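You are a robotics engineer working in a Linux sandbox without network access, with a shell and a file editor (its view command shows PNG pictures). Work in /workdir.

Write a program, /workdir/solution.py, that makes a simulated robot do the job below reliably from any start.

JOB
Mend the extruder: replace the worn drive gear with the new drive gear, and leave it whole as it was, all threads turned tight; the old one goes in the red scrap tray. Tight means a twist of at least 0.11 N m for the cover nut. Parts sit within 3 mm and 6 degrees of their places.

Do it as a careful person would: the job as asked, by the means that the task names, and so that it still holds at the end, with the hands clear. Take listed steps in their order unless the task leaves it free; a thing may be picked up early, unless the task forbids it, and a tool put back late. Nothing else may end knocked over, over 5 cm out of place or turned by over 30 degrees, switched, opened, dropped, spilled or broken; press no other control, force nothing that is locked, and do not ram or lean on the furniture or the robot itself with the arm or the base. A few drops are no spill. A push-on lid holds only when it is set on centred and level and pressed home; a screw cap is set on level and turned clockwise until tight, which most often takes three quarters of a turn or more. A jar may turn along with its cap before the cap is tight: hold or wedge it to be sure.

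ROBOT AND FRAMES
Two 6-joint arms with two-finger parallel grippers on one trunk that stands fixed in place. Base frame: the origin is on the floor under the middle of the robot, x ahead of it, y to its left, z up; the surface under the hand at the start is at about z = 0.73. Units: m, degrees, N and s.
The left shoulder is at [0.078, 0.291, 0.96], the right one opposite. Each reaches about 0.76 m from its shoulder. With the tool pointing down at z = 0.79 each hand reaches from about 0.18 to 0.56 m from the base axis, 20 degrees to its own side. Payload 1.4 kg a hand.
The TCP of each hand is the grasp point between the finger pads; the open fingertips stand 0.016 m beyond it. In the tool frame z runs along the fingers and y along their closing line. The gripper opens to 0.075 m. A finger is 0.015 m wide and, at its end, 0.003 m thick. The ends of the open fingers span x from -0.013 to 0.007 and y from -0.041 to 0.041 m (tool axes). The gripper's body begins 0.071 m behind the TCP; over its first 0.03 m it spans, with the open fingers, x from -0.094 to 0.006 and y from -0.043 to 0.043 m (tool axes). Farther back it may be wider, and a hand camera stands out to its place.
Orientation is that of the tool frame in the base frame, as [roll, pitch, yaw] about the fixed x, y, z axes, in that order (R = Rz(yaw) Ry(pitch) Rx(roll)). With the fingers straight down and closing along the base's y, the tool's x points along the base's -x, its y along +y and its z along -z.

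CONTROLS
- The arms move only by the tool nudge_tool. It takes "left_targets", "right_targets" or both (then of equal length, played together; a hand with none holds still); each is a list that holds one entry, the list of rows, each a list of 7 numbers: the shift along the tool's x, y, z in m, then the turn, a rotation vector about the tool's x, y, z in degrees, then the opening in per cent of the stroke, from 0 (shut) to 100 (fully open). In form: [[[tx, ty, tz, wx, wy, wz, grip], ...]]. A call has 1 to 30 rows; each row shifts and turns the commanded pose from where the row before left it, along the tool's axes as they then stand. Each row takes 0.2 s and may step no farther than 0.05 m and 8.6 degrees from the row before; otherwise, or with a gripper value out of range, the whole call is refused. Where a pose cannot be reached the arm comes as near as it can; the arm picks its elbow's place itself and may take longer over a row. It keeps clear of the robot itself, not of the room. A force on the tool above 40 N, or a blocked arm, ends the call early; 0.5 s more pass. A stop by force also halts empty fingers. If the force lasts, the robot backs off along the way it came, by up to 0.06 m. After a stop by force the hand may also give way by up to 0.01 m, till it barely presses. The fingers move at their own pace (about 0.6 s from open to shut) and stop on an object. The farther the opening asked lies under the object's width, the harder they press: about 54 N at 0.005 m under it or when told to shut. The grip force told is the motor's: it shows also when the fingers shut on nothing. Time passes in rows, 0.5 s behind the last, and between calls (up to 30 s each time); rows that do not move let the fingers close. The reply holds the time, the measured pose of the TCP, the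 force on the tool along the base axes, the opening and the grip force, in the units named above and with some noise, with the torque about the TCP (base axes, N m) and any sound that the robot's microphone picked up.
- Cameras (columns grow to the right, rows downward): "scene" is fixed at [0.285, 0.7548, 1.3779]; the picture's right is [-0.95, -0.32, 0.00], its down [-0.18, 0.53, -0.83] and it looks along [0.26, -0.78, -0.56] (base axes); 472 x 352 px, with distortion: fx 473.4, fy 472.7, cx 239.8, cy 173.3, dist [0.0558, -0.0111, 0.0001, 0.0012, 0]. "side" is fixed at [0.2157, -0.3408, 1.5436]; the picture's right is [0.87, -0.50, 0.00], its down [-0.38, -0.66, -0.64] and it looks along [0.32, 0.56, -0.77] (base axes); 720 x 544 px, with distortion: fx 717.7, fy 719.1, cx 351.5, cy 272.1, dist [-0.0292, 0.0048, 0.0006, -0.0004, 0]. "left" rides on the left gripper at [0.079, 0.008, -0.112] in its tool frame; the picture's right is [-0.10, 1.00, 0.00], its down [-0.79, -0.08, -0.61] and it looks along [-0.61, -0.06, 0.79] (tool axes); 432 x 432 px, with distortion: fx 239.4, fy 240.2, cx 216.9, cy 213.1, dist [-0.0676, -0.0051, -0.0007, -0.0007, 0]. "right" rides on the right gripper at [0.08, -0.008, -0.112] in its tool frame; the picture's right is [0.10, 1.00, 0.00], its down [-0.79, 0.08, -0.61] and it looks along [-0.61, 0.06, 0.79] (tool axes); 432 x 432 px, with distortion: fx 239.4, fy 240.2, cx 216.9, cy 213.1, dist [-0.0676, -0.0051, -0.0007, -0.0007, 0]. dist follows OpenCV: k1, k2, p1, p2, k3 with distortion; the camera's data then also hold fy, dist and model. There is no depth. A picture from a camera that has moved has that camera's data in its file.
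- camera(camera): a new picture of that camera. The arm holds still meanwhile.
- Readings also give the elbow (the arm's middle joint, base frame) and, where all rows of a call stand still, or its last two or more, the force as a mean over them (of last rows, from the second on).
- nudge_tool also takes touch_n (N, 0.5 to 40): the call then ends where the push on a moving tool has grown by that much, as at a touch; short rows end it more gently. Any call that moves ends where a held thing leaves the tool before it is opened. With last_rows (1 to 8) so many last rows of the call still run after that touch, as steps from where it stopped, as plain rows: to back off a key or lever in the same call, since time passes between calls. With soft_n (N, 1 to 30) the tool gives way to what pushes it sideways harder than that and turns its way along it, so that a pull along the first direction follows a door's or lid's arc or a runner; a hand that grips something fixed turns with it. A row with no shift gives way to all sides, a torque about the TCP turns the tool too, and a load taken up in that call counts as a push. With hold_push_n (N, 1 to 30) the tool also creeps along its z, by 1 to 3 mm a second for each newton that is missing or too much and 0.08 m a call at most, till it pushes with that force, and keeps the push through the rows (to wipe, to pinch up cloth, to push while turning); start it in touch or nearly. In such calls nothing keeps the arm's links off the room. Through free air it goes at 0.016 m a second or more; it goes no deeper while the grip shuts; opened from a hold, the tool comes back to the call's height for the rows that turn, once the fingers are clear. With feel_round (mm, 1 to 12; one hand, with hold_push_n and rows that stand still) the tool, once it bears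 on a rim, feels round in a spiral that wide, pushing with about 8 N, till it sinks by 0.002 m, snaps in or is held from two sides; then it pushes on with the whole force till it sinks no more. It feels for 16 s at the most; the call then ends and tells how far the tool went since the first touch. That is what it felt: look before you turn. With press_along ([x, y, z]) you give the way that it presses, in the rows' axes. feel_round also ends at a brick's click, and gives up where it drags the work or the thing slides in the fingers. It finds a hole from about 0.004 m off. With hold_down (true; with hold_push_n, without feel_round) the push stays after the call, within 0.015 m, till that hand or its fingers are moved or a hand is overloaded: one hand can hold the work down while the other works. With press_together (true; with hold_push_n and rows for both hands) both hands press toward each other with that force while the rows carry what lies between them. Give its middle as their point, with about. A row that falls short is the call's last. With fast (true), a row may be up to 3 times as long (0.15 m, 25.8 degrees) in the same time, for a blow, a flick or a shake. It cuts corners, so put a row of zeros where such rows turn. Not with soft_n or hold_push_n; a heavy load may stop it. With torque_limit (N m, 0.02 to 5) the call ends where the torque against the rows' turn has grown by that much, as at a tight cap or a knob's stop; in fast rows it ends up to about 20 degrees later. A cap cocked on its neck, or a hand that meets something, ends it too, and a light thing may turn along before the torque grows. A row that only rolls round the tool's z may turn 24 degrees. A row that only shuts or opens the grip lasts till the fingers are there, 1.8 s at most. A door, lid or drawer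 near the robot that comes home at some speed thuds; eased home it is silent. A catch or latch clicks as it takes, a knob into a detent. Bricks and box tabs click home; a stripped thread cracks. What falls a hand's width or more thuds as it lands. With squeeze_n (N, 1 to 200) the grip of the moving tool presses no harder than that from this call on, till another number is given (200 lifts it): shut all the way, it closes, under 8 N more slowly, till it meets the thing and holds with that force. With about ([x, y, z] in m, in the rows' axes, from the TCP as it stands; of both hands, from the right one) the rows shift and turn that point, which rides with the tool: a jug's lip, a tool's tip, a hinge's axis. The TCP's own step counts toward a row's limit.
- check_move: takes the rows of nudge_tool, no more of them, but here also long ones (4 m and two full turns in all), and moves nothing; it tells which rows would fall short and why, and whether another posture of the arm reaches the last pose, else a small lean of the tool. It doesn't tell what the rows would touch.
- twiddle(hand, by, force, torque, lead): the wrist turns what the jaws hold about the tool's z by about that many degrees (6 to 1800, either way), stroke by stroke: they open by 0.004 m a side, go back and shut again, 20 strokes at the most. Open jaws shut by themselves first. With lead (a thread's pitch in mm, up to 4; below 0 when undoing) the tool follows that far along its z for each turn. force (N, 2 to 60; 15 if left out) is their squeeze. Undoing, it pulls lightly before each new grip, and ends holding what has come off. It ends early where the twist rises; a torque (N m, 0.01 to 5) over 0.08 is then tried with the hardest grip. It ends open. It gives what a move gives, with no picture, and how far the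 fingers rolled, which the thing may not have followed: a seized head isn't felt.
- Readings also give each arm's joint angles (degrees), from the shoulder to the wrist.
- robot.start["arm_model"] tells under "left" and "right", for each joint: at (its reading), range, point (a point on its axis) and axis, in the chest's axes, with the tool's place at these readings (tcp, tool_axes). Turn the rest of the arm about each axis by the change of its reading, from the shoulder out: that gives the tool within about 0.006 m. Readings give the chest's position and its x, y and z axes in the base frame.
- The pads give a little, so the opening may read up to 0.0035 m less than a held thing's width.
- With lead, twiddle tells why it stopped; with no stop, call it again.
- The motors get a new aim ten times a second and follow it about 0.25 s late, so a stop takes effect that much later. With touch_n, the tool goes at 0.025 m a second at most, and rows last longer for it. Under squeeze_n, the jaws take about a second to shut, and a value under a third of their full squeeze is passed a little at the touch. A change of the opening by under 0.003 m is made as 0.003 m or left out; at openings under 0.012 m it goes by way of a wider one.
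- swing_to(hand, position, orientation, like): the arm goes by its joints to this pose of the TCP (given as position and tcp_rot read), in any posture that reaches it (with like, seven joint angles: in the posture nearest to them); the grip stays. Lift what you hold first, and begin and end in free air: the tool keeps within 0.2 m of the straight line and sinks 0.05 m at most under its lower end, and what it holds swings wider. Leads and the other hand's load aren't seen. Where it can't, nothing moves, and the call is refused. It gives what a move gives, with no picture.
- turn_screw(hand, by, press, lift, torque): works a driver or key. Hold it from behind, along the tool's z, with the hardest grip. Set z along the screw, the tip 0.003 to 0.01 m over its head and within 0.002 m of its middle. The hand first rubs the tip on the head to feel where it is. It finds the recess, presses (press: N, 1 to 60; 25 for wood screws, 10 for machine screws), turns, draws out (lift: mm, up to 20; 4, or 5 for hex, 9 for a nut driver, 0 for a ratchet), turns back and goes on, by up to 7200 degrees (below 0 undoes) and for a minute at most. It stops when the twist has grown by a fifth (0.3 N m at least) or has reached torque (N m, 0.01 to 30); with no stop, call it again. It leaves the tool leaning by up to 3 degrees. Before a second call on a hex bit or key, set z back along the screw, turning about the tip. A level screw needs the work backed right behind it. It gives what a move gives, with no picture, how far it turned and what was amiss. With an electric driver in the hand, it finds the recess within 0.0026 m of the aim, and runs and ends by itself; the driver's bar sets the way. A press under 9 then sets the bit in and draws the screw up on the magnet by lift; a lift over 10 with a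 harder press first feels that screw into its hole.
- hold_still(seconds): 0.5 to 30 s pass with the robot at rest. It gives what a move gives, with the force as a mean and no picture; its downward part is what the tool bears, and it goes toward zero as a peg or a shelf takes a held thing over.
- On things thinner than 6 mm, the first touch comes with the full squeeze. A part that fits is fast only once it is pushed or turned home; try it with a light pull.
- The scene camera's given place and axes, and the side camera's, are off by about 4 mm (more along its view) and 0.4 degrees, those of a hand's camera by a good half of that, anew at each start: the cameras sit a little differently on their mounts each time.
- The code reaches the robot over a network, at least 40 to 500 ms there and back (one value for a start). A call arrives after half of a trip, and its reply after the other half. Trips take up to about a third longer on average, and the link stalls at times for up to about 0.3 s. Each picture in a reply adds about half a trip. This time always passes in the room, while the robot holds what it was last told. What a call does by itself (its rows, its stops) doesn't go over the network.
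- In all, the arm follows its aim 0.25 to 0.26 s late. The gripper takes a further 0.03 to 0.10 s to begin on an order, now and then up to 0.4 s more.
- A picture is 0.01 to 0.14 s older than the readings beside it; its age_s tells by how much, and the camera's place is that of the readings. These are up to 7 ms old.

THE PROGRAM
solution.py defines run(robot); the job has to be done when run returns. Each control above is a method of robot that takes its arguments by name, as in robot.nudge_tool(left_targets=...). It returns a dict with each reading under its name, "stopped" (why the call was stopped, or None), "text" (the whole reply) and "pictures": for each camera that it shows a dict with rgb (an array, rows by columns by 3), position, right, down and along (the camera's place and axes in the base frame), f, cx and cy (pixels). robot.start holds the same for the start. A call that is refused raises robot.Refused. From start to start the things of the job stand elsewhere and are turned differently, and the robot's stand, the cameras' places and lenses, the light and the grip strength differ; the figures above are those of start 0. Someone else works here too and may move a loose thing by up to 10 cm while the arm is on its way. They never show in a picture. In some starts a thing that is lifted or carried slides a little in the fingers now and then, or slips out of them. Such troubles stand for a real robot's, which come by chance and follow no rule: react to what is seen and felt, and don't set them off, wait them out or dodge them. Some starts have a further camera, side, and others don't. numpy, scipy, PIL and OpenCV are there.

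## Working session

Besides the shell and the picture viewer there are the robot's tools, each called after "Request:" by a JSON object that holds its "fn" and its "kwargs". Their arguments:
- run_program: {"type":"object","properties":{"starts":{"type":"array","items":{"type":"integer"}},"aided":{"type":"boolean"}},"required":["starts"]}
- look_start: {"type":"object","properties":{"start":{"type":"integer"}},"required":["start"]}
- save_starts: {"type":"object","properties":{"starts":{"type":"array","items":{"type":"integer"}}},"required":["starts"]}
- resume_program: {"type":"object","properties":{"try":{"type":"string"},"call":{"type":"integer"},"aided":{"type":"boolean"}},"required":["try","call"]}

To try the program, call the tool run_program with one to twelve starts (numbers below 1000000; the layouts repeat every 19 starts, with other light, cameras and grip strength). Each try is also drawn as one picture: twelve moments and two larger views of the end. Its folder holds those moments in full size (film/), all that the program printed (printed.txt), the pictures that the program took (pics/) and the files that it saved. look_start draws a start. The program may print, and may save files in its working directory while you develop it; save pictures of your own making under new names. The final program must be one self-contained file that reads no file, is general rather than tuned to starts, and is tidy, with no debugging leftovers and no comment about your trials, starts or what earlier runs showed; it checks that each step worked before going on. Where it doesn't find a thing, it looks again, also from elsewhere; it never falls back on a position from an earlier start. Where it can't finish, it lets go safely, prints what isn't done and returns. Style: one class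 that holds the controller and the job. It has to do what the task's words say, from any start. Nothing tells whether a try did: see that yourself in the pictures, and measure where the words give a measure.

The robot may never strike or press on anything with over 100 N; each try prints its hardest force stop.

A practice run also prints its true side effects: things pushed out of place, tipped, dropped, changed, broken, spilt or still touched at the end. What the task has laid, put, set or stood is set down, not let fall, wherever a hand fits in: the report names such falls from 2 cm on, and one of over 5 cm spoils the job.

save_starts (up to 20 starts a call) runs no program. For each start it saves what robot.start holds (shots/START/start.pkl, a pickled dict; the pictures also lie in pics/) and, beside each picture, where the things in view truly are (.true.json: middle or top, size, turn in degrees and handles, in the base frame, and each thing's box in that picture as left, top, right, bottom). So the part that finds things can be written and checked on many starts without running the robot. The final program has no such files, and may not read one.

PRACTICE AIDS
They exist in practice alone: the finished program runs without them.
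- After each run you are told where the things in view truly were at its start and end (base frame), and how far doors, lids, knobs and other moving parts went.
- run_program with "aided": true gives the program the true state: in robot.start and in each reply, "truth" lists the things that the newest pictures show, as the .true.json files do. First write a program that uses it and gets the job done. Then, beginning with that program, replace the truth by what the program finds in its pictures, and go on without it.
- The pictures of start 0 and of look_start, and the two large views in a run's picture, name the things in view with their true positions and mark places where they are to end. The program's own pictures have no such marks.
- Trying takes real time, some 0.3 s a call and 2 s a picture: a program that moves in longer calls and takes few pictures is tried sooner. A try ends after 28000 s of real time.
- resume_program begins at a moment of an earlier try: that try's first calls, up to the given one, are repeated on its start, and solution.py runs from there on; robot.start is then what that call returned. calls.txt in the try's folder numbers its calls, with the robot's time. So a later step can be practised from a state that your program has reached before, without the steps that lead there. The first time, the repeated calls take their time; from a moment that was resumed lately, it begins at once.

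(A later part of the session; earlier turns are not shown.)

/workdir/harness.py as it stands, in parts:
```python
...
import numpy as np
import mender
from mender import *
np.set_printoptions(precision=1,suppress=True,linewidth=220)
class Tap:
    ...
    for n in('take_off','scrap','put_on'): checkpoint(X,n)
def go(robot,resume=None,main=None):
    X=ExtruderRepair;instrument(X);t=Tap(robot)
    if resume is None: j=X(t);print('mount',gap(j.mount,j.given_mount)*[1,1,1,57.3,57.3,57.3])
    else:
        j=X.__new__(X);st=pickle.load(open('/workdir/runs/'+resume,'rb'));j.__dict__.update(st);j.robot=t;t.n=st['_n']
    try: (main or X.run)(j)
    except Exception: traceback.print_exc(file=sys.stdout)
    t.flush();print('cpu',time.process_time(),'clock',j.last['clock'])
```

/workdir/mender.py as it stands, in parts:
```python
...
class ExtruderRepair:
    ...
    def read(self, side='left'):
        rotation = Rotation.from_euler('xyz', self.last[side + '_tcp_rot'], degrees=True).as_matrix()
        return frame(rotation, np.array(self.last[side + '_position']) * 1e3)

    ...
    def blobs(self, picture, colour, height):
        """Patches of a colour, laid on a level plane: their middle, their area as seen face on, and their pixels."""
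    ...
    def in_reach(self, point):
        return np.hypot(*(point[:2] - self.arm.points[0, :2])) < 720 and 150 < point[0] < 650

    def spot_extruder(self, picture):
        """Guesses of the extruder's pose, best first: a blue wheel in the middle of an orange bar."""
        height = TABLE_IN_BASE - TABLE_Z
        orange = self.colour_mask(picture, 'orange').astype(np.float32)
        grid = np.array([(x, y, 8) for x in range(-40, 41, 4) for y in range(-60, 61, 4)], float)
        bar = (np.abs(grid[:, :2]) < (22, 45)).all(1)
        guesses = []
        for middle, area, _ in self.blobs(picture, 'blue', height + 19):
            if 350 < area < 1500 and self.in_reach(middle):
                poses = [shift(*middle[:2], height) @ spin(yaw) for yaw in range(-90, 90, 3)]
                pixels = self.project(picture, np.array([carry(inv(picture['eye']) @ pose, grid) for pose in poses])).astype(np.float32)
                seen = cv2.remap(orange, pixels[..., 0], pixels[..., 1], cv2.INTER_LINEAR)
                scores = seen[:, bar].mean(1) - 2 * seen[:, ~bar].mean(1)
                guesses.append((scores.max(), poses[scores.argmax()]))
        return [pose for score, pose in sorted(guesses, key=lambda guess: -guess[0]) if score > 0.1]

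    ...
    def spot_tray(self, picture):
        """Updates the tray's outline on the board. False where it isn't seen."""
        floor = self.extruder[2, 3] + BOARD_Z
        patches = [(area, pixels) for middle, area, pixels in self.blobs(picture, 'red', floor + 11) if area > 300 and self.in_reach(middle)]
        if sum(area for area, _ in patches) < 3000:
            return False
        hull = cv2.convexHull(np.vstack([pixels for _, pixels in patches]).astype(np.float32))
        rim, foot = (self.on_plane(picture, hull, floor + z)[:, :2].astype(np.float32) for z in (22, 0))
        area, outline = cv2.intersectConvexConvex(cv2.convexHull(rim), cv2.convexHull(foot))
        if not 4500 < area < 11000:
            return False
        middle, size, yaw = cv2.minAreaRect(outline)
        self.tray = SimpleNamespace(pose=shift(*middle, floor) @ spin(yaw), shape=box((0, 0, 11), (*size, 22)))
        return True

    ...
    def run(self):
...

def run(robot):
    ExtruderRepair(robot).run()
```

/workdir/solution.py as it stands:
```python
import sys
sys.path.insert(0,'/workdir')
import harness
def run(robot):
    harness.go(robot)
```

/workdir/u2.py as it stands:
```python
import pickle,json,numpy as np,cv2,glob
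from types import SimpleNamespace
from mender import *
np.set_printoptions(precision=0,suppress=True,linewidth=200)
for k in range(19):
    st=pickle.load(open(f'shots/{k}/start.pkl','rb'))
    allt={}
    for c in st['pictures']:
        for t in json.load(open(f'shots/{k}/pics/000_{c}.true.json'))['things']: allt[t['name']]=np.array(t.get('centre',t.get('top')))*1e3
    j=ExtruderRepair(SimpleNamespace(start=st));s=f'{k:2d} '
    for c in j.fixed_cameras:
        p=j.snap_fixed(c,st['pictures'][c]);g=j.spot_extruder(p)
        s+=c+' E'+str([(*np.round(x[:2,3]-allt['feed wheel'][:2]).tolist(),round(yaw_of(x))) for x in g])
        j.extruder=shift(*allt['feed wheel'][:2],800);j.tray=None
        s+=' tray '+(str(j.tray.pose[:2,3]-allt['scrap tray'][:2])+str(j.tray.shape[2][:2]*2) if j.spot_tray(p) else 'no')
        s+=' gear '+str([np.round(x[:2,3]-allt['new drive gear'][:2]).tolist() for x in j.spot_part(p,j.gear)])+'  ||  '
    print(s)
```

View /tmp/a.png

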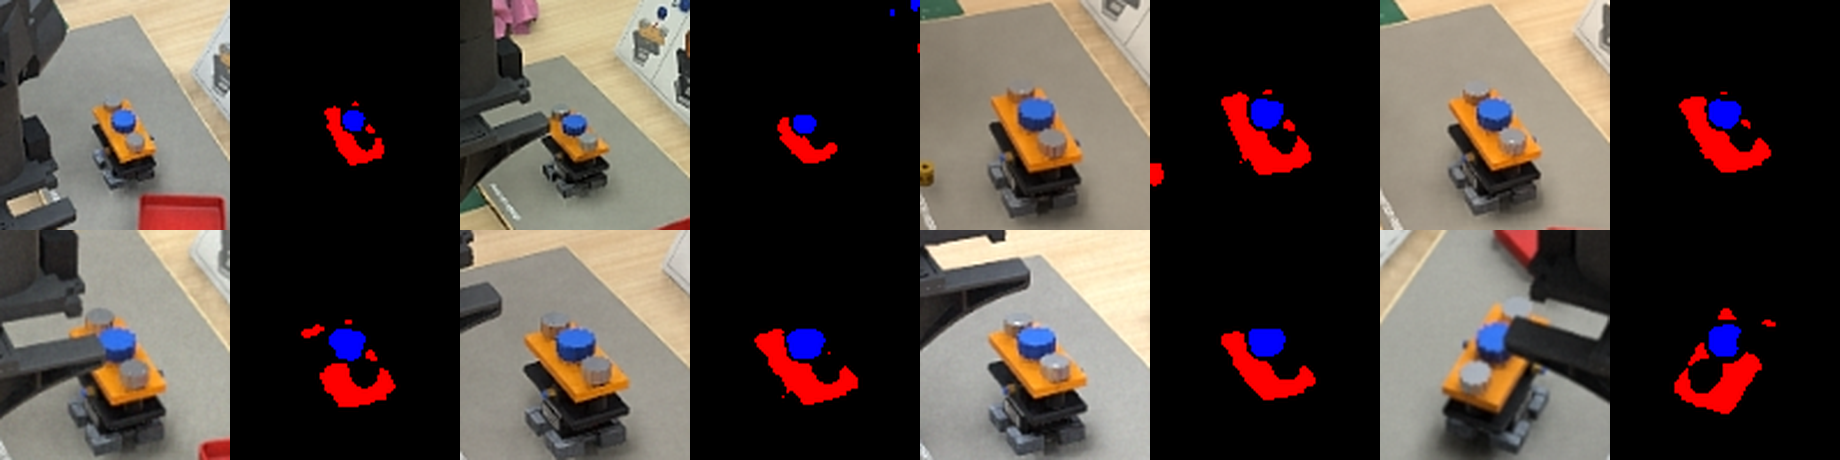

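```bash
cd /workdir; python3 - <<'E'
s=open('mender.py').read()
def rep(a,b):
    global s
    assert s.count(a)==1,a
    s=s.replace(a,b)
rep("grid = np.array([(x, y, 8) for","grid = np.array([(x, y, 5) for")
rep("        bar = (np.abs(grid[:, :2]) < (22, 45)).all(1)\n","        bar, beside = (np.abs(grid[:, :2]) < (22, 45)).all(1), (np.abs(grid[:, :2]) > (26, 50)).any(1)\n")
rep("2 * seen[:, ~bar].mean(1)","seen[:, beside].mean(1)")
rep("150 < point[0] < 650","150 < point[0] < 650 and point[1] < 550")
rep('''        patches = [(area, pixels) for middle, area, pixels in self.blobs(picture, 'red', floor + 11) if area > 300 and self.in_reach(middle)]
        if sum(area for area, _ in patches) < 3000:
            return False
        hull = cv2.convexHull(np.vstack([pixels for _, pixels in patches]).astype(np.float32))
''','''        patches = sorted((patch for patch in self.blobs(picture, 'red', floor + 11) if patch[1] > 200 and self.in_reach(patch[0])),
                         key=lambda patch: -patch[1])
        if not patches:
            return False
        pixels = np.vstack([pixels for middle, _, pixels in patches if np.linalg.norm(middle - patches[0][0]) < 90])
        hull = cv2.convexHull(pixels.astype(np.float32))
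''')
open('mender.py','w').write(s)
E
python3 u2.py
```

```text
 0 scene E[(7.0, 3.0, 3)] tray [7. 6.][74. 94.] gear [[8.0, 4.0]]  ||  side E[(-1.0, -0.0, 0)] tray [-0. -1.][77. 99.] gear [[0.0, -0.0]]  ||  
 1 scene E[(7.0, -7.0, -3)] tray [ 6. -7.][73. 97.] gear [[6.0, -5.0]]  ||  side E[(9.0, -8.0, 0)] tray [  9. -10.][73. 96.] gear []  ||  
 2 scene E[(-4.0, 4.0, 0)] tray [-4.  4.][97. 77.] gear [[-4.0, 5.0]]  ||  side E[(2.0, -1.0, 3)] tray [ 5. -0.][92. 76.] gear [[2.0, -3.0]]  ||  
 3 scene E[(0.0, -3.0, 0)] tray [ 1. -5.][101.  73.] gear [[-0.0, -4.0]]  ||  side E[(3.0, 4.0, -3)] tray [3. 4.][97. 78.] gear [[3.0, 5.0]]  ||  
 4 scene E[(-2.0, 8.0, 3)] tray [-2. 10.][92. 70.] gear [[-3.0, 15.0]]  ||  side E[(2.0, 4.0, -6)] tray [2. 2.][95. 77.] gear [[-0.0, -5.0]]  ||  
 5 scene E[(-10.0, -11.0, -9)] tray [-12.  -9.][93. 74.] gear [[-10.0, -7.0]]  ||  side E[(2.0, 0.0, 0)] tray [3. 1.][75. 93.] gear [[2.0, -1.0], [140.0, -229.0]]  ||  
 6 scene E[(3.0, 0.0, 0)] tray [ 2. -0.][97. 77.] gear [[1.0, -5.0]]  ||  side E[(1.0, 3.0, 0)] tray [2. 4.][75. 94.] gear []  ||  
 7 scene E[(6.0, -6.0, 3)] tray [ 8. -8.][97. 71.] gear [[7.0, -7.0]]  ||  side E[(-3.0, 0.0, 0)] tray [-2.  1.][96. 79.] gear [[-2.0, 2.0]]  ||  
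 8 scene E[(3.0, -1.0, 0)] tray [2. 0.][96. 74.] gear [[3.0, -1.0]]  ||  side E[(-0.0, 1.0, 0)] tray [-0.  1.][95. 78.] gear [[0.0, 1.0]]  ||  
 9 scene E[(1.0, 5.0, 0)] tray [1. 2.][96. 79.] gear [[0.0, 6.0]]  ||  side E[(-0.0, 1.0, 0)] tray [-0.  3.][91. 77.] gear [[-0.0, -1.0]]  ||  
10 scene E[(-6.0, -6.0, 0)] tray [-7. -5.][96. 77.] gear [[-6.0, -3.0]]  ||  side E[(2.0, 0.0, 0)] tray [2. 2.][99. 73.] gear [[2.0, -0.0]]  ||  
11 scene E[(3.0, -7.0, 0)] tray [ 4. -8.][78. 96.] gear [[4.0, -9.0]]  ||  side E[(1.0, 5.0, -3)] tray [1. 3.][96. 76.] gear [[1.0, 5.0]]  ||  
12 scene E[(1.0, 4.0, 0)] tray [1. 7.][79. 88.] gear [[3.0, 19.0]]  ||  side E[(-1.0, 1.0, 0)] tray [-0.  1.][100.  78.] gear [[-0.0, 4.0], [-0.0, -5.0]]  ||  
13 scene E[(-5.0, -4.0, 0)] tray [-6. -3.][96. 72.] gear [[-5.0, -5.0]]  ||  side E[(3.0, 8.0, -3)] tray [2. 6.][94. 75.] gear [[2.0, 10.0]]  ||  
14 scene E[(0.0, -12.0, -3)] tray [ -0. -11.][74. 98.] gear []  ||  side E[(4.0, -5.0, 6)] tray no gear [[2.0, -6.0]]  ||  
15 scene E[(-3.0, 0.0, 0)] tray [-2.  0.][79. 98.] gear [[-2.0, 5.0]]  ||  side E[(-2.0, -1.0, 0)] tray [-1. -1.][78. 99.] gear []  ||  
16 scene E[(-8.0, -6.0, 0)] tray [-8. -7.][97. 79.] gear [[-9.0, -6.0]]  ||  side E[(-0.0, -1.0, -3)] tray [0. 0.][80. 95.] gear [[-0.0, -1.0]]  ||  
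17 scene E[(1.0, 7.0, 0)] tray [2. 7.][96. 77.] gear [[1.0, 8.0]]  ||  side E[(-2.0, -2.0, 0)] tray [-2. -4.][95. 76.] gear [[-2.0, -4.0]]  ||  
18 scene E[(0.0, 7.0, -3)] tray [-1.  4.][97. 81.] gear [[-1.0, 4.0]]  ||  side E[(1.0, -4.0, 0)] tray [ 1. -5.][95. 74.] gear [[2.0, -8.0]]  ||  
```

```bash
cd /workdir; cat > build.py <<'E'
"build.py [resume checkpoint] [main file]: solution.py = mender + harness"
import sys
m=open('/workdir/mender.py').read();h=open('/workdir/harness.py').read()
m=m[:m.index('\ndef run(robot):')]
h=h.replace('import mender\n','').replace('from mender import *\n','')
ck=repr(sys.argv[1]) if len(sys.argv)>1 and sys.argv[1]!='-' else 'None'
main=open(sys.argv[2]).read() if len(sys.argv)>2 else 'main=None\n'
open('/workdir/solution.py','w').write(m+'\n'+h+'\n'+main+f'\ndef run(robot):\n    go(robot,{ck},main)\n')
E
python3 build.py; python3 -c "import solution"
```

```text
(no output)
```

Request:
{"fn": "run_program", "kwargs": {"starts": [0,1], "aided": true}}

```text
start 0: the program ran to its end; ended at 209 s after 75 calls; force stops 0; side effects: ex nut1 is still touched; picture: runs/025_start0/film.png
truly, at the start (base frame, m): new drive gear middle [0.47, -0.035, 0.747], turned -105.0 degrees; extruder cover middle [0.525, 0.13, 0.804], turned -90.0 degrees; cover nut middle [0.525, 0.165, 0.815], turned -90.0 degrees; cover nut middle [0.525, 0.095, 0.815], turned -90.0 degrees; feed wheel middle [0.525, 0.13, 0.819], turned -90.0 degrees; red scrap tray top [0.577, -0.01, 0.743], turned 153.0 degrees; extruder body middle [0.525, 0.13, 0.78], turned -90.0 degrees; printer repair board middle [0.535, 0.13, 0.741], turned -90.0 degrees; scrap tray middle [0.577, -0.01, 0.75], turned 153.0 degrees
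truly, at the end (base frame, m): new drive gear middle [0.469, -0.035, 0.747], turned -105.0 degrees; extruder cover middle [0.518, 0.131, 0.806], turned -90.0 degrees; cover nut middle [0.37, 0.188, 0.737], turned -41.0 degrees; cover nut middle [0.516, 0.096, 0.817], turned -90.0 degrees; feed wheel middle [0.472, 0.217, 0.745], turned -91.0 degrees; red scrap tray top [0.576, -0.01, 0.743], turned 152.0 degrees; extruder body middle [0.52, 0.131, 0.783], turned -90.0 degrees; printer repair board middle [0.534, 0.13, 0.741], turned -90.0 degrees; scrap tray middle [0.576, -0.01, 0.75], turned 152.0 degrees; extruder leaflet middle [0.806, 0.156, 0.863], turned -94.0 degrees; yellow bench cloth middle [0.606, -0.333, 0.749], its own corners [[0.542, -0.266, 0.739], [0.591, -0.337, 0.73], [0.579, -0.379, 0.742], [0.66, -0.262, 0.731]], 25% lying open
9 t18>,<-165.7 59.1 39.0 y-19 t18>,<-165.7 59.2 55.0 y-19 t18>,<-165.8 59.2 71.0 y-19 t18>)) ->  <0.8 -32.5 52.4 y-110 t20> w37.2 g0 F[-0.9 -0.3  0.8] Mz-0.01
  62  190     travel(<1.2 -31.7 52.0 y-110 t20>,36.00) ->  <0.8 -32.5 52.4 y-110 t20> w37.2 g0 F[-0.9 -0.3  0.8] Mz-0.01
  63  190      measure_extruder(pic,12,(2,2,2,0.70,0.70,1)) -> (<-17.6 -68.6 141.0 y139 t58>,0.68) 
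  63  190     look() -> pic <-7.5 -29.6 51.1 y-109 t20> w37.2 g0 F[-0.9 -0.3  0.8] Mz-0.01 off[  0.1  13.5 -27.8  13.    0.4  -0.5]
  64  195     settle(<1.2 -31.7 28.0 y-110 t20>) ->  <10.0 -35.6 28.6 y-110 t20> w37.3 g0 F[ 2.2 -1.1  1.1] Mz0.03
  65  195      measure_extruder(pic,12,(2,2,2,0.70,0.70,1)) -> (<-20.9 -50.4 126.2 y138 t58>,0.11) 
  66  195      measure_extruder(pic,30,(10,10,10,2,2,4)) -> (<-12.9 -47.5 129.5 y137 t54>,0.64) 
  66  195     look() -> pic <-9.2 -29.3 28.5 y-110 t19> w37.3 g0 F[ 2.2 -1.1  1.1] Mz0.03 off[  1.6 -10.3  18.4 -18.7   4.4   0.9]
  67  200     settle(<1.2 -31.7 28.0 y-110 t20>) ->  <-2.8 -31.6 31.4 y-110 t20> w37.3 g1 F[ 3.2 -2.6  0.2] Mz0.00
  68  200      measure_extruder(pic,12,(2,2,2,0.70,0.70,1)) -> (<-10.8 -46.7 134.4 y137 t56>,0.49) 
  68  200     look() -> pic <-8.0 -24.0 31.0 y-110 t20> w37.3 g1 F[ 3.2 -2.6  0.2] Mz0.00 off[  1.3 -15.5  28.3 -25.4   5.2   0.2]
  69  204     settle(<1.2 -31.7 28.0 y-110 t20>) ->  <-20.2 -20.5 28.6 y-111 t21> w37.6 g2 F[ 3.8 -1.4  2.5] Mz0.02
  70  204      measure_extruder(pic,12,(2,2,2,0.70,0.70,1)) -> (<-2.2 -41.7 129.1 y135 t58>,0.35) 
  71  204      measure_extruder(pic,30,(10,10,10,2,2,4)) -> (<-10.6 -50.7 131.1 y135 t57>,0.49) 
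  71  204     look() -> pic <-12.3 -26.2 32.9 y-110 t22> w37.6 g2 F[ 3.8 -1.4  2.5] Mz0.02 off[  1.7 -17.   30.5 -29.7   5.6   0.6]
      ! 72 None left hand out of reach, approached as far as the arm can: row 2 (row 2: joint 4 at its end (1 is at the shoulder); short by 0.008 m and 3.0 degrees)
  72  207     settle(<1.2 -31.7 28.0 y-110 t20>) ->  <-13.5 -26.0 32.7 y-111 t23> w35.5 g3 F[ 6.4 -2.9  2.9] Mz0.00
  73  207      measure_extruder(pic,12,(2,2,2,0.70,0.70,1)) -> (<-11.8 -50.6 131.5 y134 t57>,0.57) 
  73  207     look() -> pic <-11.8 -26.8 33.3 y-111 t23> w35.5 g3 F[ 6.4 -2.9  2.9] Mz0.00 off[  1.7 -16.8  30.1 -29.7   5.7   0.6]
Stopped: row 2 steps farther than a row can; nothing moved. Not done: take_off cover nut 2; take_off cover; scrap worn gear; put_on new gear; put_on cover; put_on cover nut 1; put_on cover nut 2; put_on feed wheel
cpu 6.259569337 clock 208.5

start 1: the program ran to its end; ended at 293 s after 96 calls; force stops 0; side effects: none; picture: runs/025_start1/film.png
truly, at the start (base frame, m): new drive gear middle [0.443, -0.023, 0.747], turned 61.0 degrees; extruder cover middle [0.525, 0.18, 0.804], turned -90.0 degrees; cover nut middle [0.525, 0.215, 0.815], turned -90.0 degrees; cover nut middle [0.525, 0.145, 0.815], turned -90.0 degrees; feed wheel middle [0.525, 0.18, 0.819], turned -90.0 degrees; red scrap tray top [0.548, 0.059, 0.743], turned 156.0 degrees; extruder body middle [0.525, 0.18, 0.78], turned -90.0 degrees; printer repair board middle [0.535, 0.18, 0.741], turned -90.0 degrees; scrap tray middle [0.548, 0.059, 0.75], turned 156.0 degrees
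truly, at the end (base frame, m): new drive gear middle [0.443, -0.023, 0.747], turned 61.0 degrees; extruder cover middle [0.339, 0.136, 0.734], turned 59.0 degrees; cover nut middle [0.37, 0.238, 0.737], turned -28.0 degrees; cover nut middle [0.503, 0.268, 0.746], turned 2.0 degrees; feed wheel middle [0.472, 0.341, 0.745], turned -29.0 degrees; worn drive gear middle [0.525, 0.18, 0.791], turned -88.0 degrees; red scrap tray top [0.548, 0.059, 0.743], turned 156.0 degrees; extruder body middle [0.525, 0.18, 0.78], turned -90.0 degrees; printer repair board middle [0.535, 0.18, 0.741], turned -90.0 degrees; scrap tray middle [0.548, 0.059, 0.75], turned 156.0 degrees; yellow bench cloth middle [0.606, -0.283, 0.749], its own corners [[0.542, -0.216, 0.739], [0.591, -0.287, 0.73], [0.579, -0.329, 0.742], [0.66, -0.212, 0.731]], 25% lying open; extruder leaflet middle [0.785, 0.111, 0.863], turned -86.0 degrees
-24.9 89.7 -39.5 y10 t19> w21.3 g34 F[0.1 0.  3.8] Mz0.00 part<-23.8 90.0 -62.3 y-49 t0> held[ 6.5 -0.3 21.9] q0.71
  85  262   let_go(loose)
MARK take_off cover call 86
  86  265 take_off(cover)
  86  265  lift_off(cover)
  86  265   grasp_at_seat(cover,-90)
  87  271     settle(<-0.0 3.5 42.7 y-90 t20>,(<-28.1 96.7 2.9 y7 t18>,<-28.1 96.7 20.2 y7 t18>,<-28.2 96.7 37.5 y7 t18>,<-28.3 96.7 54.7 y7 t18>,<-28.4 96.7 72.0 y7 t18>,<-28.4 96.7 72.0 y7 t18>)) ->  <0.8 3.4 43.6 y-90 t20> w57.3 g0 F[-1.6  0.2 -0.3] Mz0.01
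  87  271    travel(<-0.0 3.5 42.7 y-90 t20>,57.00) ->  <0.8 3.4 43.6 y-90 t20> w57.3 g0 F[-1.6  0.2 -0.3] Mz0.01
  88  271     measure_extruder(pic,12,(2,2,2,0.70,0.70,1)) -> (<-3.2 -40.5 163.5 y171 t57>,0.69) 
  88  271    look() -> pic <0.1 1.8 44.8 y-89 t19> w57.3 g0 F[-1.6  0.2 -0.3] Mz0.01 off[ 0.7  0.9 -2.2  1.1  0.4  5.2]
  89  275    settle(<-0.0 3.5 18.7 y-90 t20>) ->  <-0.4 4.6 17.1 y-90 t20> w57.3 g0 F[-1.8 -0.4  0. ] Mz0.02
  90  275     measure_extruder(pic,12,(2,2,2,0.70,0.70,1)) -> (<-1.4 -16.6 150.0 y171 t58>,0.70) 
  90  275    look() -> pic <-0.9 4.9 17.2 y-90 t20> w57.3 g0 F[-1.8 -0.4  0. ] Mz0.02 off[ 0.6  1.4 -3.1  2.1  0.2  5.3]
  91  279    settle(<-0.0 3.5 18.7 y-90 t20>) ->  <-0.1 3.0 19.5 y-90 t20> w57.3 g0 F[-0.7 -0.4 -0.4] Mz-0.02
  92  279     measure_extruder(pic,12,(2,2,2,0.70,0.70,1)) -> (<-2.8 -18.9 150.1 y170 t58>,0.69) 
  92  279    look() -> pic <0.1 3.2 19.6 y-90 t20> w57.3 g0 F[-0.7 -0.4 -0.4] Mz-0.02 off[ 0.6  1.3 -3.   2.   0.3  5.3]
  93  281   close_on(cover,<0.0 0.0 0.0 y0 t0>) -> True <0.0 3.4 19.6 y-90 t20> w43.0 g56 F[-1.5 -0.7 -0.5] Mz-0.02 part<0.0 -0.0 0.0 y0 t0> held[ 3.5  0.  19.6] q0.00
  94  281    measure_extruder(pic,12,(2,2,2,0.70,0.70,1)) -> (<-2.4 -18.8 149.8 y170 t58>,0.63) 
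  94  281   look() -> pic <-0.4 3.0 19.3 y-90 t20> w43.0 g56 F[-1.5 -0.7 -0.5] Mz-0.02 off[ 0.7  1.  -2.4  1.5  0.2  5.2]
  95  286   glide(<-0.4 3.0 47.8 y-90 t20>,2.50) ->  <-0.2 4.0 47.2 y-90 t20> w43.0 g56 F[-1.3 -0.7 -0.3] Mz0.02 part<0.2 1.0 27.9 y0 t0> held[ 3.8  0.3 19.2] q0.00
  95  286  park(cover)
      ! 96 stopped in row 30 (left hand): the held thing left the tool; the commanded pose is now the measured one stopped in row 30 (left hand): the held thing left the tool; the commanded pose is now the measured one
Stopped: the cover left the fingers. Not done: take_off cover; scrap worn gear; put_on new gear; put_on cover; put_on cover nut 1; put_on cover nut 2; put_on feed wheel
cpu 6.321903408 clock 292.7
```

```bash
cd /workdir; cut -c1-230 runs/025_start0/printed.txt | grep -v ' settle(<[^>]*>,(' | head -120
```

```text
mount [-1.4  2.2 -1.8  0.1 -0.2 -0.1]
   0    0 survey(None)
   1    2  spot_extruder(pic) -> (<531.9 132.5 800.0 y3 t0>) 
   1    2  calibrate(<531.9 132.5 800.0 y3 t0>)
   2    8   travel(<-30.9 12.8 110.0 y-23 t10>,75) ->  <-30.3 12.6 110.7 y-23 t10> w75.0 g0 F[ 0.7 -0.2  0.2] Mz-0.02
   3    8   spot_extruder(pic) -> (<-9.0 -0.2 0.0 y-3 t0>) 
   3    8   measure_extruder(pic,24,(15,15,15,3,3,5)) -> (<-5.3 -73.3 228.5 y-108 t51>,0.77) 
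   4   13   travel(<-3.3 1.2 70.0 y-20 t20>,75) ->  <-4.7 0.8 67.2 y-20 t20> w75.0 g0 F[ 0.6  0.1 -0.8] Mz0.04
   5   13   measure_extruder(pic,24,(15,15,15,3,3,5)) -> (<-3.4 -61.9 177.1 y-106 t57>,0.72) 
   6   19   travel(<-0.9 3.4 65.0 y-75 t20>,75) ->  <-0.7 3.6 66.3 y-75 t20> w75.0 g0 F[ 0.6 -0.2  0.7] Mz0.04
   7   19   measure_extruder(pic,24,(15,15,15,3,3,5)) -> (<-4.4 -62.5 176.7 y-161 t58>,0.80) 
   8   26   travel(<-2.8 -2.0 65.0 y36 t20>,75) ->  <-3.1 -1.9 65.8 y36 t20> w75.0 g0 F[ 1.  -0.3 -0.4] Mz0.00
   9   26   measure_extruder(pic,24,(15,15,15,3,3,5)) -> (<-5.2 -62.1 173.7 y-75 t58>,0.63) 
  10   32   travel(<-3.3 1.2 65.0 y-20 t34>,75) ->  <-3.3 1.4 64.6 y-20 t34> w75.0 g0 F[ 0.  -0.7 -0.1] Mz-0.03
  11   32   measure_extruder(pic,24,(15,15,15,3,3,5)) -> (<-4.8 -67.0 162.0 y-101 t74>,0.69) 
  11   32  calibrate(<-3.6 3.8 -3.5 y3 t0>) -> True 
  11   32  spot_tray(pic) -> True [582.3   0.4 742.5][73.8 93.3 22. ]
  11   32  spot_part(pic,new gear) -> (<-58.2 -155.4 -61.0 y0 t0>) 
  12   35  travel(<-133.5 70.7 96.5 y-16 t1>,75,False) ->  <-133.6 70.3 94.3 y-16 t2> w75.0 g0 F[ 0.4  0.3 -0.3] Mz0.00
  13   35   spot_part(pic,new gear) -> (<-54.3 -166.7 -61.0 y0 t0>) 
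  13   35  choose_spots(pic) ->  [None, None, array([510.5, 308.7, 742.5]), array([375.5, 188.7, 733.5]), array([375.5, 113.7, 733.5]), array([480.5, 218.7, 742.5])] E[535.5 128.7 803.5] off[ 0.1 -0.6  0.8 -3.   0.6 -1. ]
MARK take_off feed wheel call 13
  13   35 take_off(feed wheel)
  13   35  lift_off(feed wheel)
  13   35   grasp_at_seat(feed wheel,-55)
  14   42    travel(<-2.0 2.9 55.5 y-55 t20>,43.00) ->  <-2.4 3.1 54.3 y-55 t20> w43.0 g0 F[ 0.4  1.1 -0.1] Mz-0.01
  15   42     measure_extruder(pic,12,(2,2,2,0.70,0.70,1)) -> (<-2.4 -52.3 170.4 y-133 t58>,0.59) 
  15   42    look() -> pic <-2.8 2.8 55.0 y-55 t20> w43.0 g0 F[ 0.4  1.1 -0.1] Mz-0.01 off[ 0.2 -0.8  1.1 -3.2  0.7 -0.8]
  16   46    settle(<-2.0 2.9 31.5 y-55 t20>) ->  <-1.7 2.3 31.7 y-55 t20> w43.0 g0 F[ 0.8 -0.7  0.5] Mz-0.01
  17   46     measure_extruder(pic,12,(2,2,2,0.70,0.70,1)) -> (<-3.7 -33.3 157.2 y-133 t59>,0.60) 
  17   46    look() -> pic <-1.4 2.5 32.1 y-55 t21> w43.0 g0 F[ 0.8 -0.7  0.5] Mz-0.01 off[-0.  -1.2  1.8 -3.8  0.1 -1. ]
  18   48   close_on(feed wheel,<0.0 0.0 12.0 y0 t0>) -> True <-1.6 1.9 32.5 y-55 t21> w28.8 g53 F[ 4.4 -1.7  0.9] Mz0.03 part<-0.2 -0.1 12.0 y-0 t0> held[ 4.9  0.  20.1] q0.00
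  19   48    measure_extruder(pic,12,(2,2,2,0.70,0.70,1)) -> (<-2.5 -33.0 156.7 y-134 t59>,0.57) 
  19   48   look() -> pic <-2.2 1.6 32.0 y-55 t21> w28.8 g53 F[ 4.4 -1.7  0.9] Mz0.03 off[ 0.1 -1.6  2.6 -4.6  0.5 -0.9]
  19   48   pull(feed wheel,16)
      ! 20 None heard: pop
  20   52    glide(<-2.2 1.6 48.0 y-55 t21>) ->  <-3.0 2.1 45.9 y-55 t20> w28.8 g53 F[-0.4  0.8  0. ] Mz-0.01 part<-0.9 0.7 25.9 y0 t0> held[ 4.7  0.8 19.6] q0.00
  21   52     follow_load(pic,feed wheel) ->  held[ 5.   0.2 17.4] q0.76
  21   52     measure_extruder(pic,12,(2,2,2,0.70,0.70,1)) -> (<-2.6 -45.3 164.5 y-134 t58>,0.57) 
  21   52    look() -> pic <-2.2 1.7 46.1 y-55 t20> w28.8 g53 F[-0.4  0.8  0. ] Mz-0.01 part<-1.3 0.8 28.0 y-1 t1> held[ 5.   0.2 17.4] q0.76 off[ 0.2 -0.8  1.1 -3.4  0.5 -1. ] TRUE [525. 130. 834.] y-90 t0 body [525. 130. 780.] t
  21   52   pull(feed wheel,16) -> True 
  21   52  park(feed wheel)
  22   59   travel(<-55.8 90.6 -30.9 y-56 t19>) ->  <-56.5 91.2 -30.6 y-56 t19> w28.8 g53 F[ 1.   0.6 -0.1] Mz0.02 part<-55.8 90.5 -48.7 y-1 t0> held[ 5.   0.2 17.4] q0.76
  23   59   follow_load(pic,feed wheel) ->  held[ 5.2  0.1 17.2] q0.83
  23   59   set_down(<-55.8 90.6 -42.9 y-56 t19>)
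  24   63    glide(<-55.8 90.6 -45.9 y-56 t19>,2.50) ->  <-54.8 90.8 -43.9 y-56 t19> w28.8 g53 F[-0.9  0.1  1.2] Mz-0.03 part<-54.2 90.2 -61.9 y-2 t1> held[ 5.2  0.1 17.2] q0.83
  25   66    glide(<-55.8 90.6 -49.9 y-56 t19>,2.50) ->  <-54.5 90.7 -44.0 y-56 t19> w28.8 g53 F[-0.9  0.   1.4] Mz0.01 part<-54.0 90.1 -62.0 y-2 t1> held[ 5.2  0.1 17.2] q0.83
  25   66   let_go(loose)
MARK take_off cover nut 1 call 26
  26   68 take_off(cover nut 1)
  26   68  lift_off(cover nut 1)
  26   68   unscrew(cover nut 1)
  26   68    stroke_range(cover nut 1) -> (-100,70) 
  26   68    grasp_at_seat(cover nut 1,-99.88)
  27   74     travel(<0.6 38.4 52.0 y-100 t20>,36.00) ->  <-0.1 38.7 51.3 y-100 t20> w35.8 g0 F[0.1 0.4 0. ] Mz0.01
  28   74      measure_extruder(pic,12,(2,2,2,0.70,0.70,1)) -> (<6.8 -32.8 195.5 y153 t57>,0.83) 
  28   74     look() -> pic <0.3 36.4 52.0 y-100 t20> w35.8 g0 F[0.1 0.4 0. ] Mz0.01 off[ 0.5  2.8 -5.7  1.8  1.1 -0.7]
  29   79     settle(<0.6 38.4 28.0 y-100 t20>) ->  <1.7 38.4 29.7 y-100 t20> w35.8 g0 F[-0.9  0.   0.4] Mz-0.02
  30   79      measure_extruder(pic,12,(2,2,2,0.70,0.70,1)) -> (<7.5 -13.2 186.0 y153 t58>,0.80) 
  30   79     look() -> pic <-0.4 38.9 30.1 y-100 t20> w35.8 g0 F[-0.9  0.   0.4] Mz-0.02 off[ 0.6  2.3 -4.8  1.6  1.3 -0.7]
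  31   83     settle(<0.6 38.4 28.0 y-100 t20>) ->  <0.6 37.3 27.6 y-100 t20> w35.8 g0 F[ 5.2 -1.5  0.2] Mz0.05
  32   83      measure_extruder(pic,12,(2,2,2,0.70,0.70,1)) -> (<8.0 -10.2 182.9 y153 t58>,0.78) 
  32   83     look() -> pic <0.6 37.3 27.7 y-100 t20> w35.8 g0 F[ 5.2 -1.5  0.2] Mz0.05 off[ 0.7  2.6 -5.5  2.2  1.4 -0.8]
  33   87     settle(<0.6 38.4 28.0 y-100 t20>) ->  <0.6 39.5 27.5 y-100 t20> w35.8 g0 F[-1.  -0.4  0.4] Mz-0.02
  34   87      measure_extruder(pic,12,(2,2,2,0.70,0.70,1)) -> (<6.7 -10.6 185.6 y153 t58>,0.74) 
  34   87     look() -> pic <0.6 40.2 27.2 y-100 t20> w35.8 g0 F[-1.  -0.4  0.4] Mz-0.02 off[ 0.5  2.5 -5.2  2.   1.3 -0.9]
  35   91     settle(<0.6 38.4 28.0 y-100 t20>) ->  <1.3 39.6 28.6 y-100 t20> w35.8 g0 F[-4.7  0.1  0.7] Mz0.05
  36   91      measure_extruder(pic,12,(2,2,2,0.70,0.70,1)) -> (<6.0 -12.9 184.7 y153 t58>,0.78) 
  36   91     look() -> pic <2.0 40.2 29.0 y-100 t20> w35.8 g0 F[-4.7  0.1  0.7] Mz0.05 off[ 0.5  2.7 -5.8  2.3  1.4 -0.9]
  38   96    stroke(cover nut 1,-100,70,0.00) -> True <-2.8 32.7 29.1 y70 t20> w21.4 g33 F[-3.5  2.2 -0.2] Mz-0.05
  39  101    stroke(cover nut 1,-100,70,0.36) -> True <-1.3 33.1 30.3 y70 t20> w21.2 g33 F[ 0.2  0.7 -0.5] Mz-0.05
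  40  106    stroke(cover nut 1,-100,70,0.73) -> True <-0.4 33.4 31.1 y70 t20> w21.5 g42 F[3.  0.5 1.4] Mz-0.04
  41  111    stroke(cover nut 1,-100,70,1.09) -> True <-0.7 34.7 31.1 y70 t20> w21.1 g32 F[-4.   1.5 -0.1] Mz-0.05
  42  116    stroke(cover nut 1,-100,70,1.46) -> True <-1.5 34.0 31.5 y70 t20> w21.5 g43 F[-3.2  2.2  0.3] Mz-0.04
  43  121    stroke(cover nut 1,-100,70,1.82) -> True <-1.2 33.1 31.0 y70 t20> w21.2 g33 F[-2.   0.7  0.7] Mz-0.01
  44  126    stroke(cover nut 1,-100,70,2.19) -> True <-1.0 34.8 32.2 y70 t20> w21.5 g41 F[-0.7  0.9  0.3] Mz-0.08
  45  131    stroke(cover nut 1,-100,70,2.55) -> True <-0.4 32.8 33.0 y70 t20> w21.4 g33 F[ 2.3 -0.4  1.8] Mz-0.02
  46  136    stroke(cover nut 1,-100,70,2.91) -> True <-1.2 34.3 32.8 y70 t20> w21.5 g42 F[-3.5  3.   1.1] Mz-0.06
  47  141    stroke(cover nut 1,-100,70,3.28) -> True <-1.1 34.0 32.7 y70 t20> w21.1 g32 F[-3.3  2.  -0.7] Mz-0.04
  48  146    stroke(cover nut 1,-100,70,3.64) -> True <-1.3 33.1 33.5 y70 t20> w21.4 g42 F[-4.3  1.7  0. ] Mz-0.05
  49  151    stroke(cover nut 1,-100,70,4.01) -> True <-0.2 34.3 34.4 y70 t20> w21.4 g42 F[2.8 0.7 1.5] Mz-0.08
  50  156    stroke(cover nut 1,-100,70,4.37) -> True <-1.3 34.6 34.4 y70 t21> w21.4 g41 F[-3.2  1.8 -0.1] Mz-0.06
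  51  161    stroke(cover nut 1,-100,70,4.50) -> True <-1.2 32.1 34.7 y70 t20> w21.4 g42 F[-3.5  2.  -0.2] Mz-0.03
  52  161     measure_extruder(pic,12,(2,2,2,0.70,0.70,1)) -> (<-17.7 -53.6 128.4 y-40 t58>,0.63) 
  52  161    look() -> pic <-1.8 37.1 33.8 y71 t20> w21.4 g42 F[-3.5  2.  -0.2] Mz-0.03 off[-0.1 -0.6  0.6 -2.7  1.1 -0.6]
  53  164    close_on(cover nut 1,<0.0 35.0 12.5 y0 t0>) -> True <-0.8 37.1 33.7 y71 t20> w21.2 g54 F[-0.1  0.4 -0.4] Mz0.04 part<-0.6 35.2 12.5 y0 t0> held[ 8.7  0.  19.4] q0.00
  53  164    pull(cover nut 1,9)
  54  167     glide(<-0.8 37.1 42.7 y71 t20>) ->  <-1.2 37.1 42.1 y71 t20> w21.2 g54 F[ 0.8 -0.5 -0.4] Mz-0.02 part<-1.1 35.2 20.8 y-0 t0> held[ 8.7  0.  19.4] q0.00
  55  167      follow_load(pic,cover nut 1) ->  held[ 8.2 -0.  17.5] q0.70
  55  167      measure_extruder(pic,12,(2,2,2,0.70,0.70,1)) -> (<-18.8 -59.7 134.6 y-41 t57>,0.65) 
  55  167     look() -> pic <-2.0 35.8 41.2 y70 t19> w21.2 g54 F[ 0.8 -0.5 -0.4] Mz-0.02 part<-2.0 33.5 22.0 y-2 t3> held[ 8.2 -0.  17.5] q0.70 off[-0.3 -0.9  1.3 -3.4  0.2 -1.3] TRUE [524. 164. 829.] y48 t2 body [525. 130. 780.] 
  55  167    pull(cover nut 1,9) -> True 
  55  167  park(cover nut 1)
  57  176   travel(<-158.6 59.0 -38.7 y-19 t20>) ->  <-160.3 59.1 -39.2 y-19 t20> w21.2 g54 F[0.6 0.3 0.5] Mz-0.02 part<-161.9 59.9 -58.5 y-91 t0> held[ 8.2 -0.  17.5] q0.70
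  58  176   follow_load(pic,cover nut 1) ->  held[ 8.3  0.1 17.5] q0.65
  58  176   set_down(<-158.6 59.0 -50.7 y-19 t20>)
  59  180    glide(<-158.6 59.0 -53.7 y-19 t20>,2.50) ->  <-157.7 58.1 -51.1 y-20 t21> w21.2 g54 F[ 1.5 -0.9  1.4] Mz-0.06 part<-159.1 59.0 -70.4 y-91 t1> held[ 8.3  0.1 17.5] q0.65
  59  180   let_go(loose)
MARK take_off cover nut 2 call 60
  60  182 take_off(cover nut 2)
  60  182  lift_off(cover nut 2)
  60  182   unscrew(cover nut 2)
  60  182    stroke_range(cover nut 2) -> (-110,60) 
  60  182    grasp_at_seat(cover nut 2,-109.88)
  62  190     travel(<1.2 -31.7 52.0 y-110 t20>,36.00) ->  <0.8 -32.5 52.4 y-110 t20> w37.2 g0 F[-0.9 -0.3  0.8] Mz-0.01
  63  190      measure_extruder(pic,12,(2,2,2,0.70,0.70,1)) -> (<-17.6 -68.6 141.0 y139 t58>,0.68) 
  63  190     look() -> pic <-7.5 -29.6 51.1 y-109 t20> w37.2 g0 F[-0.9 -0.3  0.8] Mz-0.01 off[  0.1  13.5 -27.8  13.    0.4  -0.5]
  64  195     settle(<1.2 -31.7 28.0 y-110 t20>) ->  <10.0 -35.6 28.6 y-110 t20> w37.3 g0 F[ 2.2 -1.1  1.1] Mz0.03
  65  195      measure_extruder(pic,12,(2,2,2,0.70,0.70,1)) -> (<-20.9 -50.4 126.2 y138 t58>,0.11) 
  66  195      measure_extruder(pic,30,(10,10,10,2,2,4)) -> (<-12.9 -47.5 129.5 y137 t54>,0.64) 
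  66  195     look() -> pic <-9.2 -29.3 28.5 y-110 t19> w37.3 g0 F[ 2.2 -1.1  1.1] Mz0.03 off[  1.6 -10.3  18.4 -18.7   4.4   0.9]
  67  200     settle(<1.2 -31.7 28.0 y-110 t20>) ->  <-2.8 -31.6 31.4 y-110 t20> w37.3 g1 F[ 3.2 -2.6  0.2] Mz0.00
  68  200      measure_extruder(pic,12,(2,2,2,0.70,0.70,1)) -> (<-10.8 -46.7 134.4 y137 t56>,0.49) 
  68  200     look() -> pic <-8.0 -24.0 31.0 y-110 t20> w37.3 g1 F[ 3.2 -2.6  0.2] Mz0.00 off[  1.3 -15.5  28.3 -25.4   5.2   0.2]
  69  204     settle(<1.2 -31.7 28.0 y-110 t20>) ->  <-20.2 -20.5 28.6 y-111 t21> w37.6 g2 F[ 3.8 -1.4  2.5] Mz0.02
  70  204      measure_extruder(pic,12,(2,2,2,0.70,0.70,1)) -> (<-2.2 -41.7 129.1 y135 t58>,0.35) 
  71  204      measure_extruder(pic,30,(10,10,10,2,2,4)) -> (<-10.6 -50.7 131.1 y135 t57>,0.49) 
  71  204     look() -> pic <-12.3 -26.2 32.9 y-110 t22> w37.6 g2 F[ 3.8 -1.4  2.5] Mz0.02 off[  1.7 -17.   30.5 -29.7   5.6   0.6]
      ! 72 None left hand out of reach, approached as far as the arm can: row 2 (row 2: joint 4 at its end (1 is at the shoulder); short by 0.008 m and 3.0 degrees)
  72  207     settle(<1.2 -31.7 28.0 y-110 t20>) ->  <-13.5 -26.0 32.7 y-111 t23> w35.5 g3 F[ 6.4 -2.9  2.9] Mz0.00
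```

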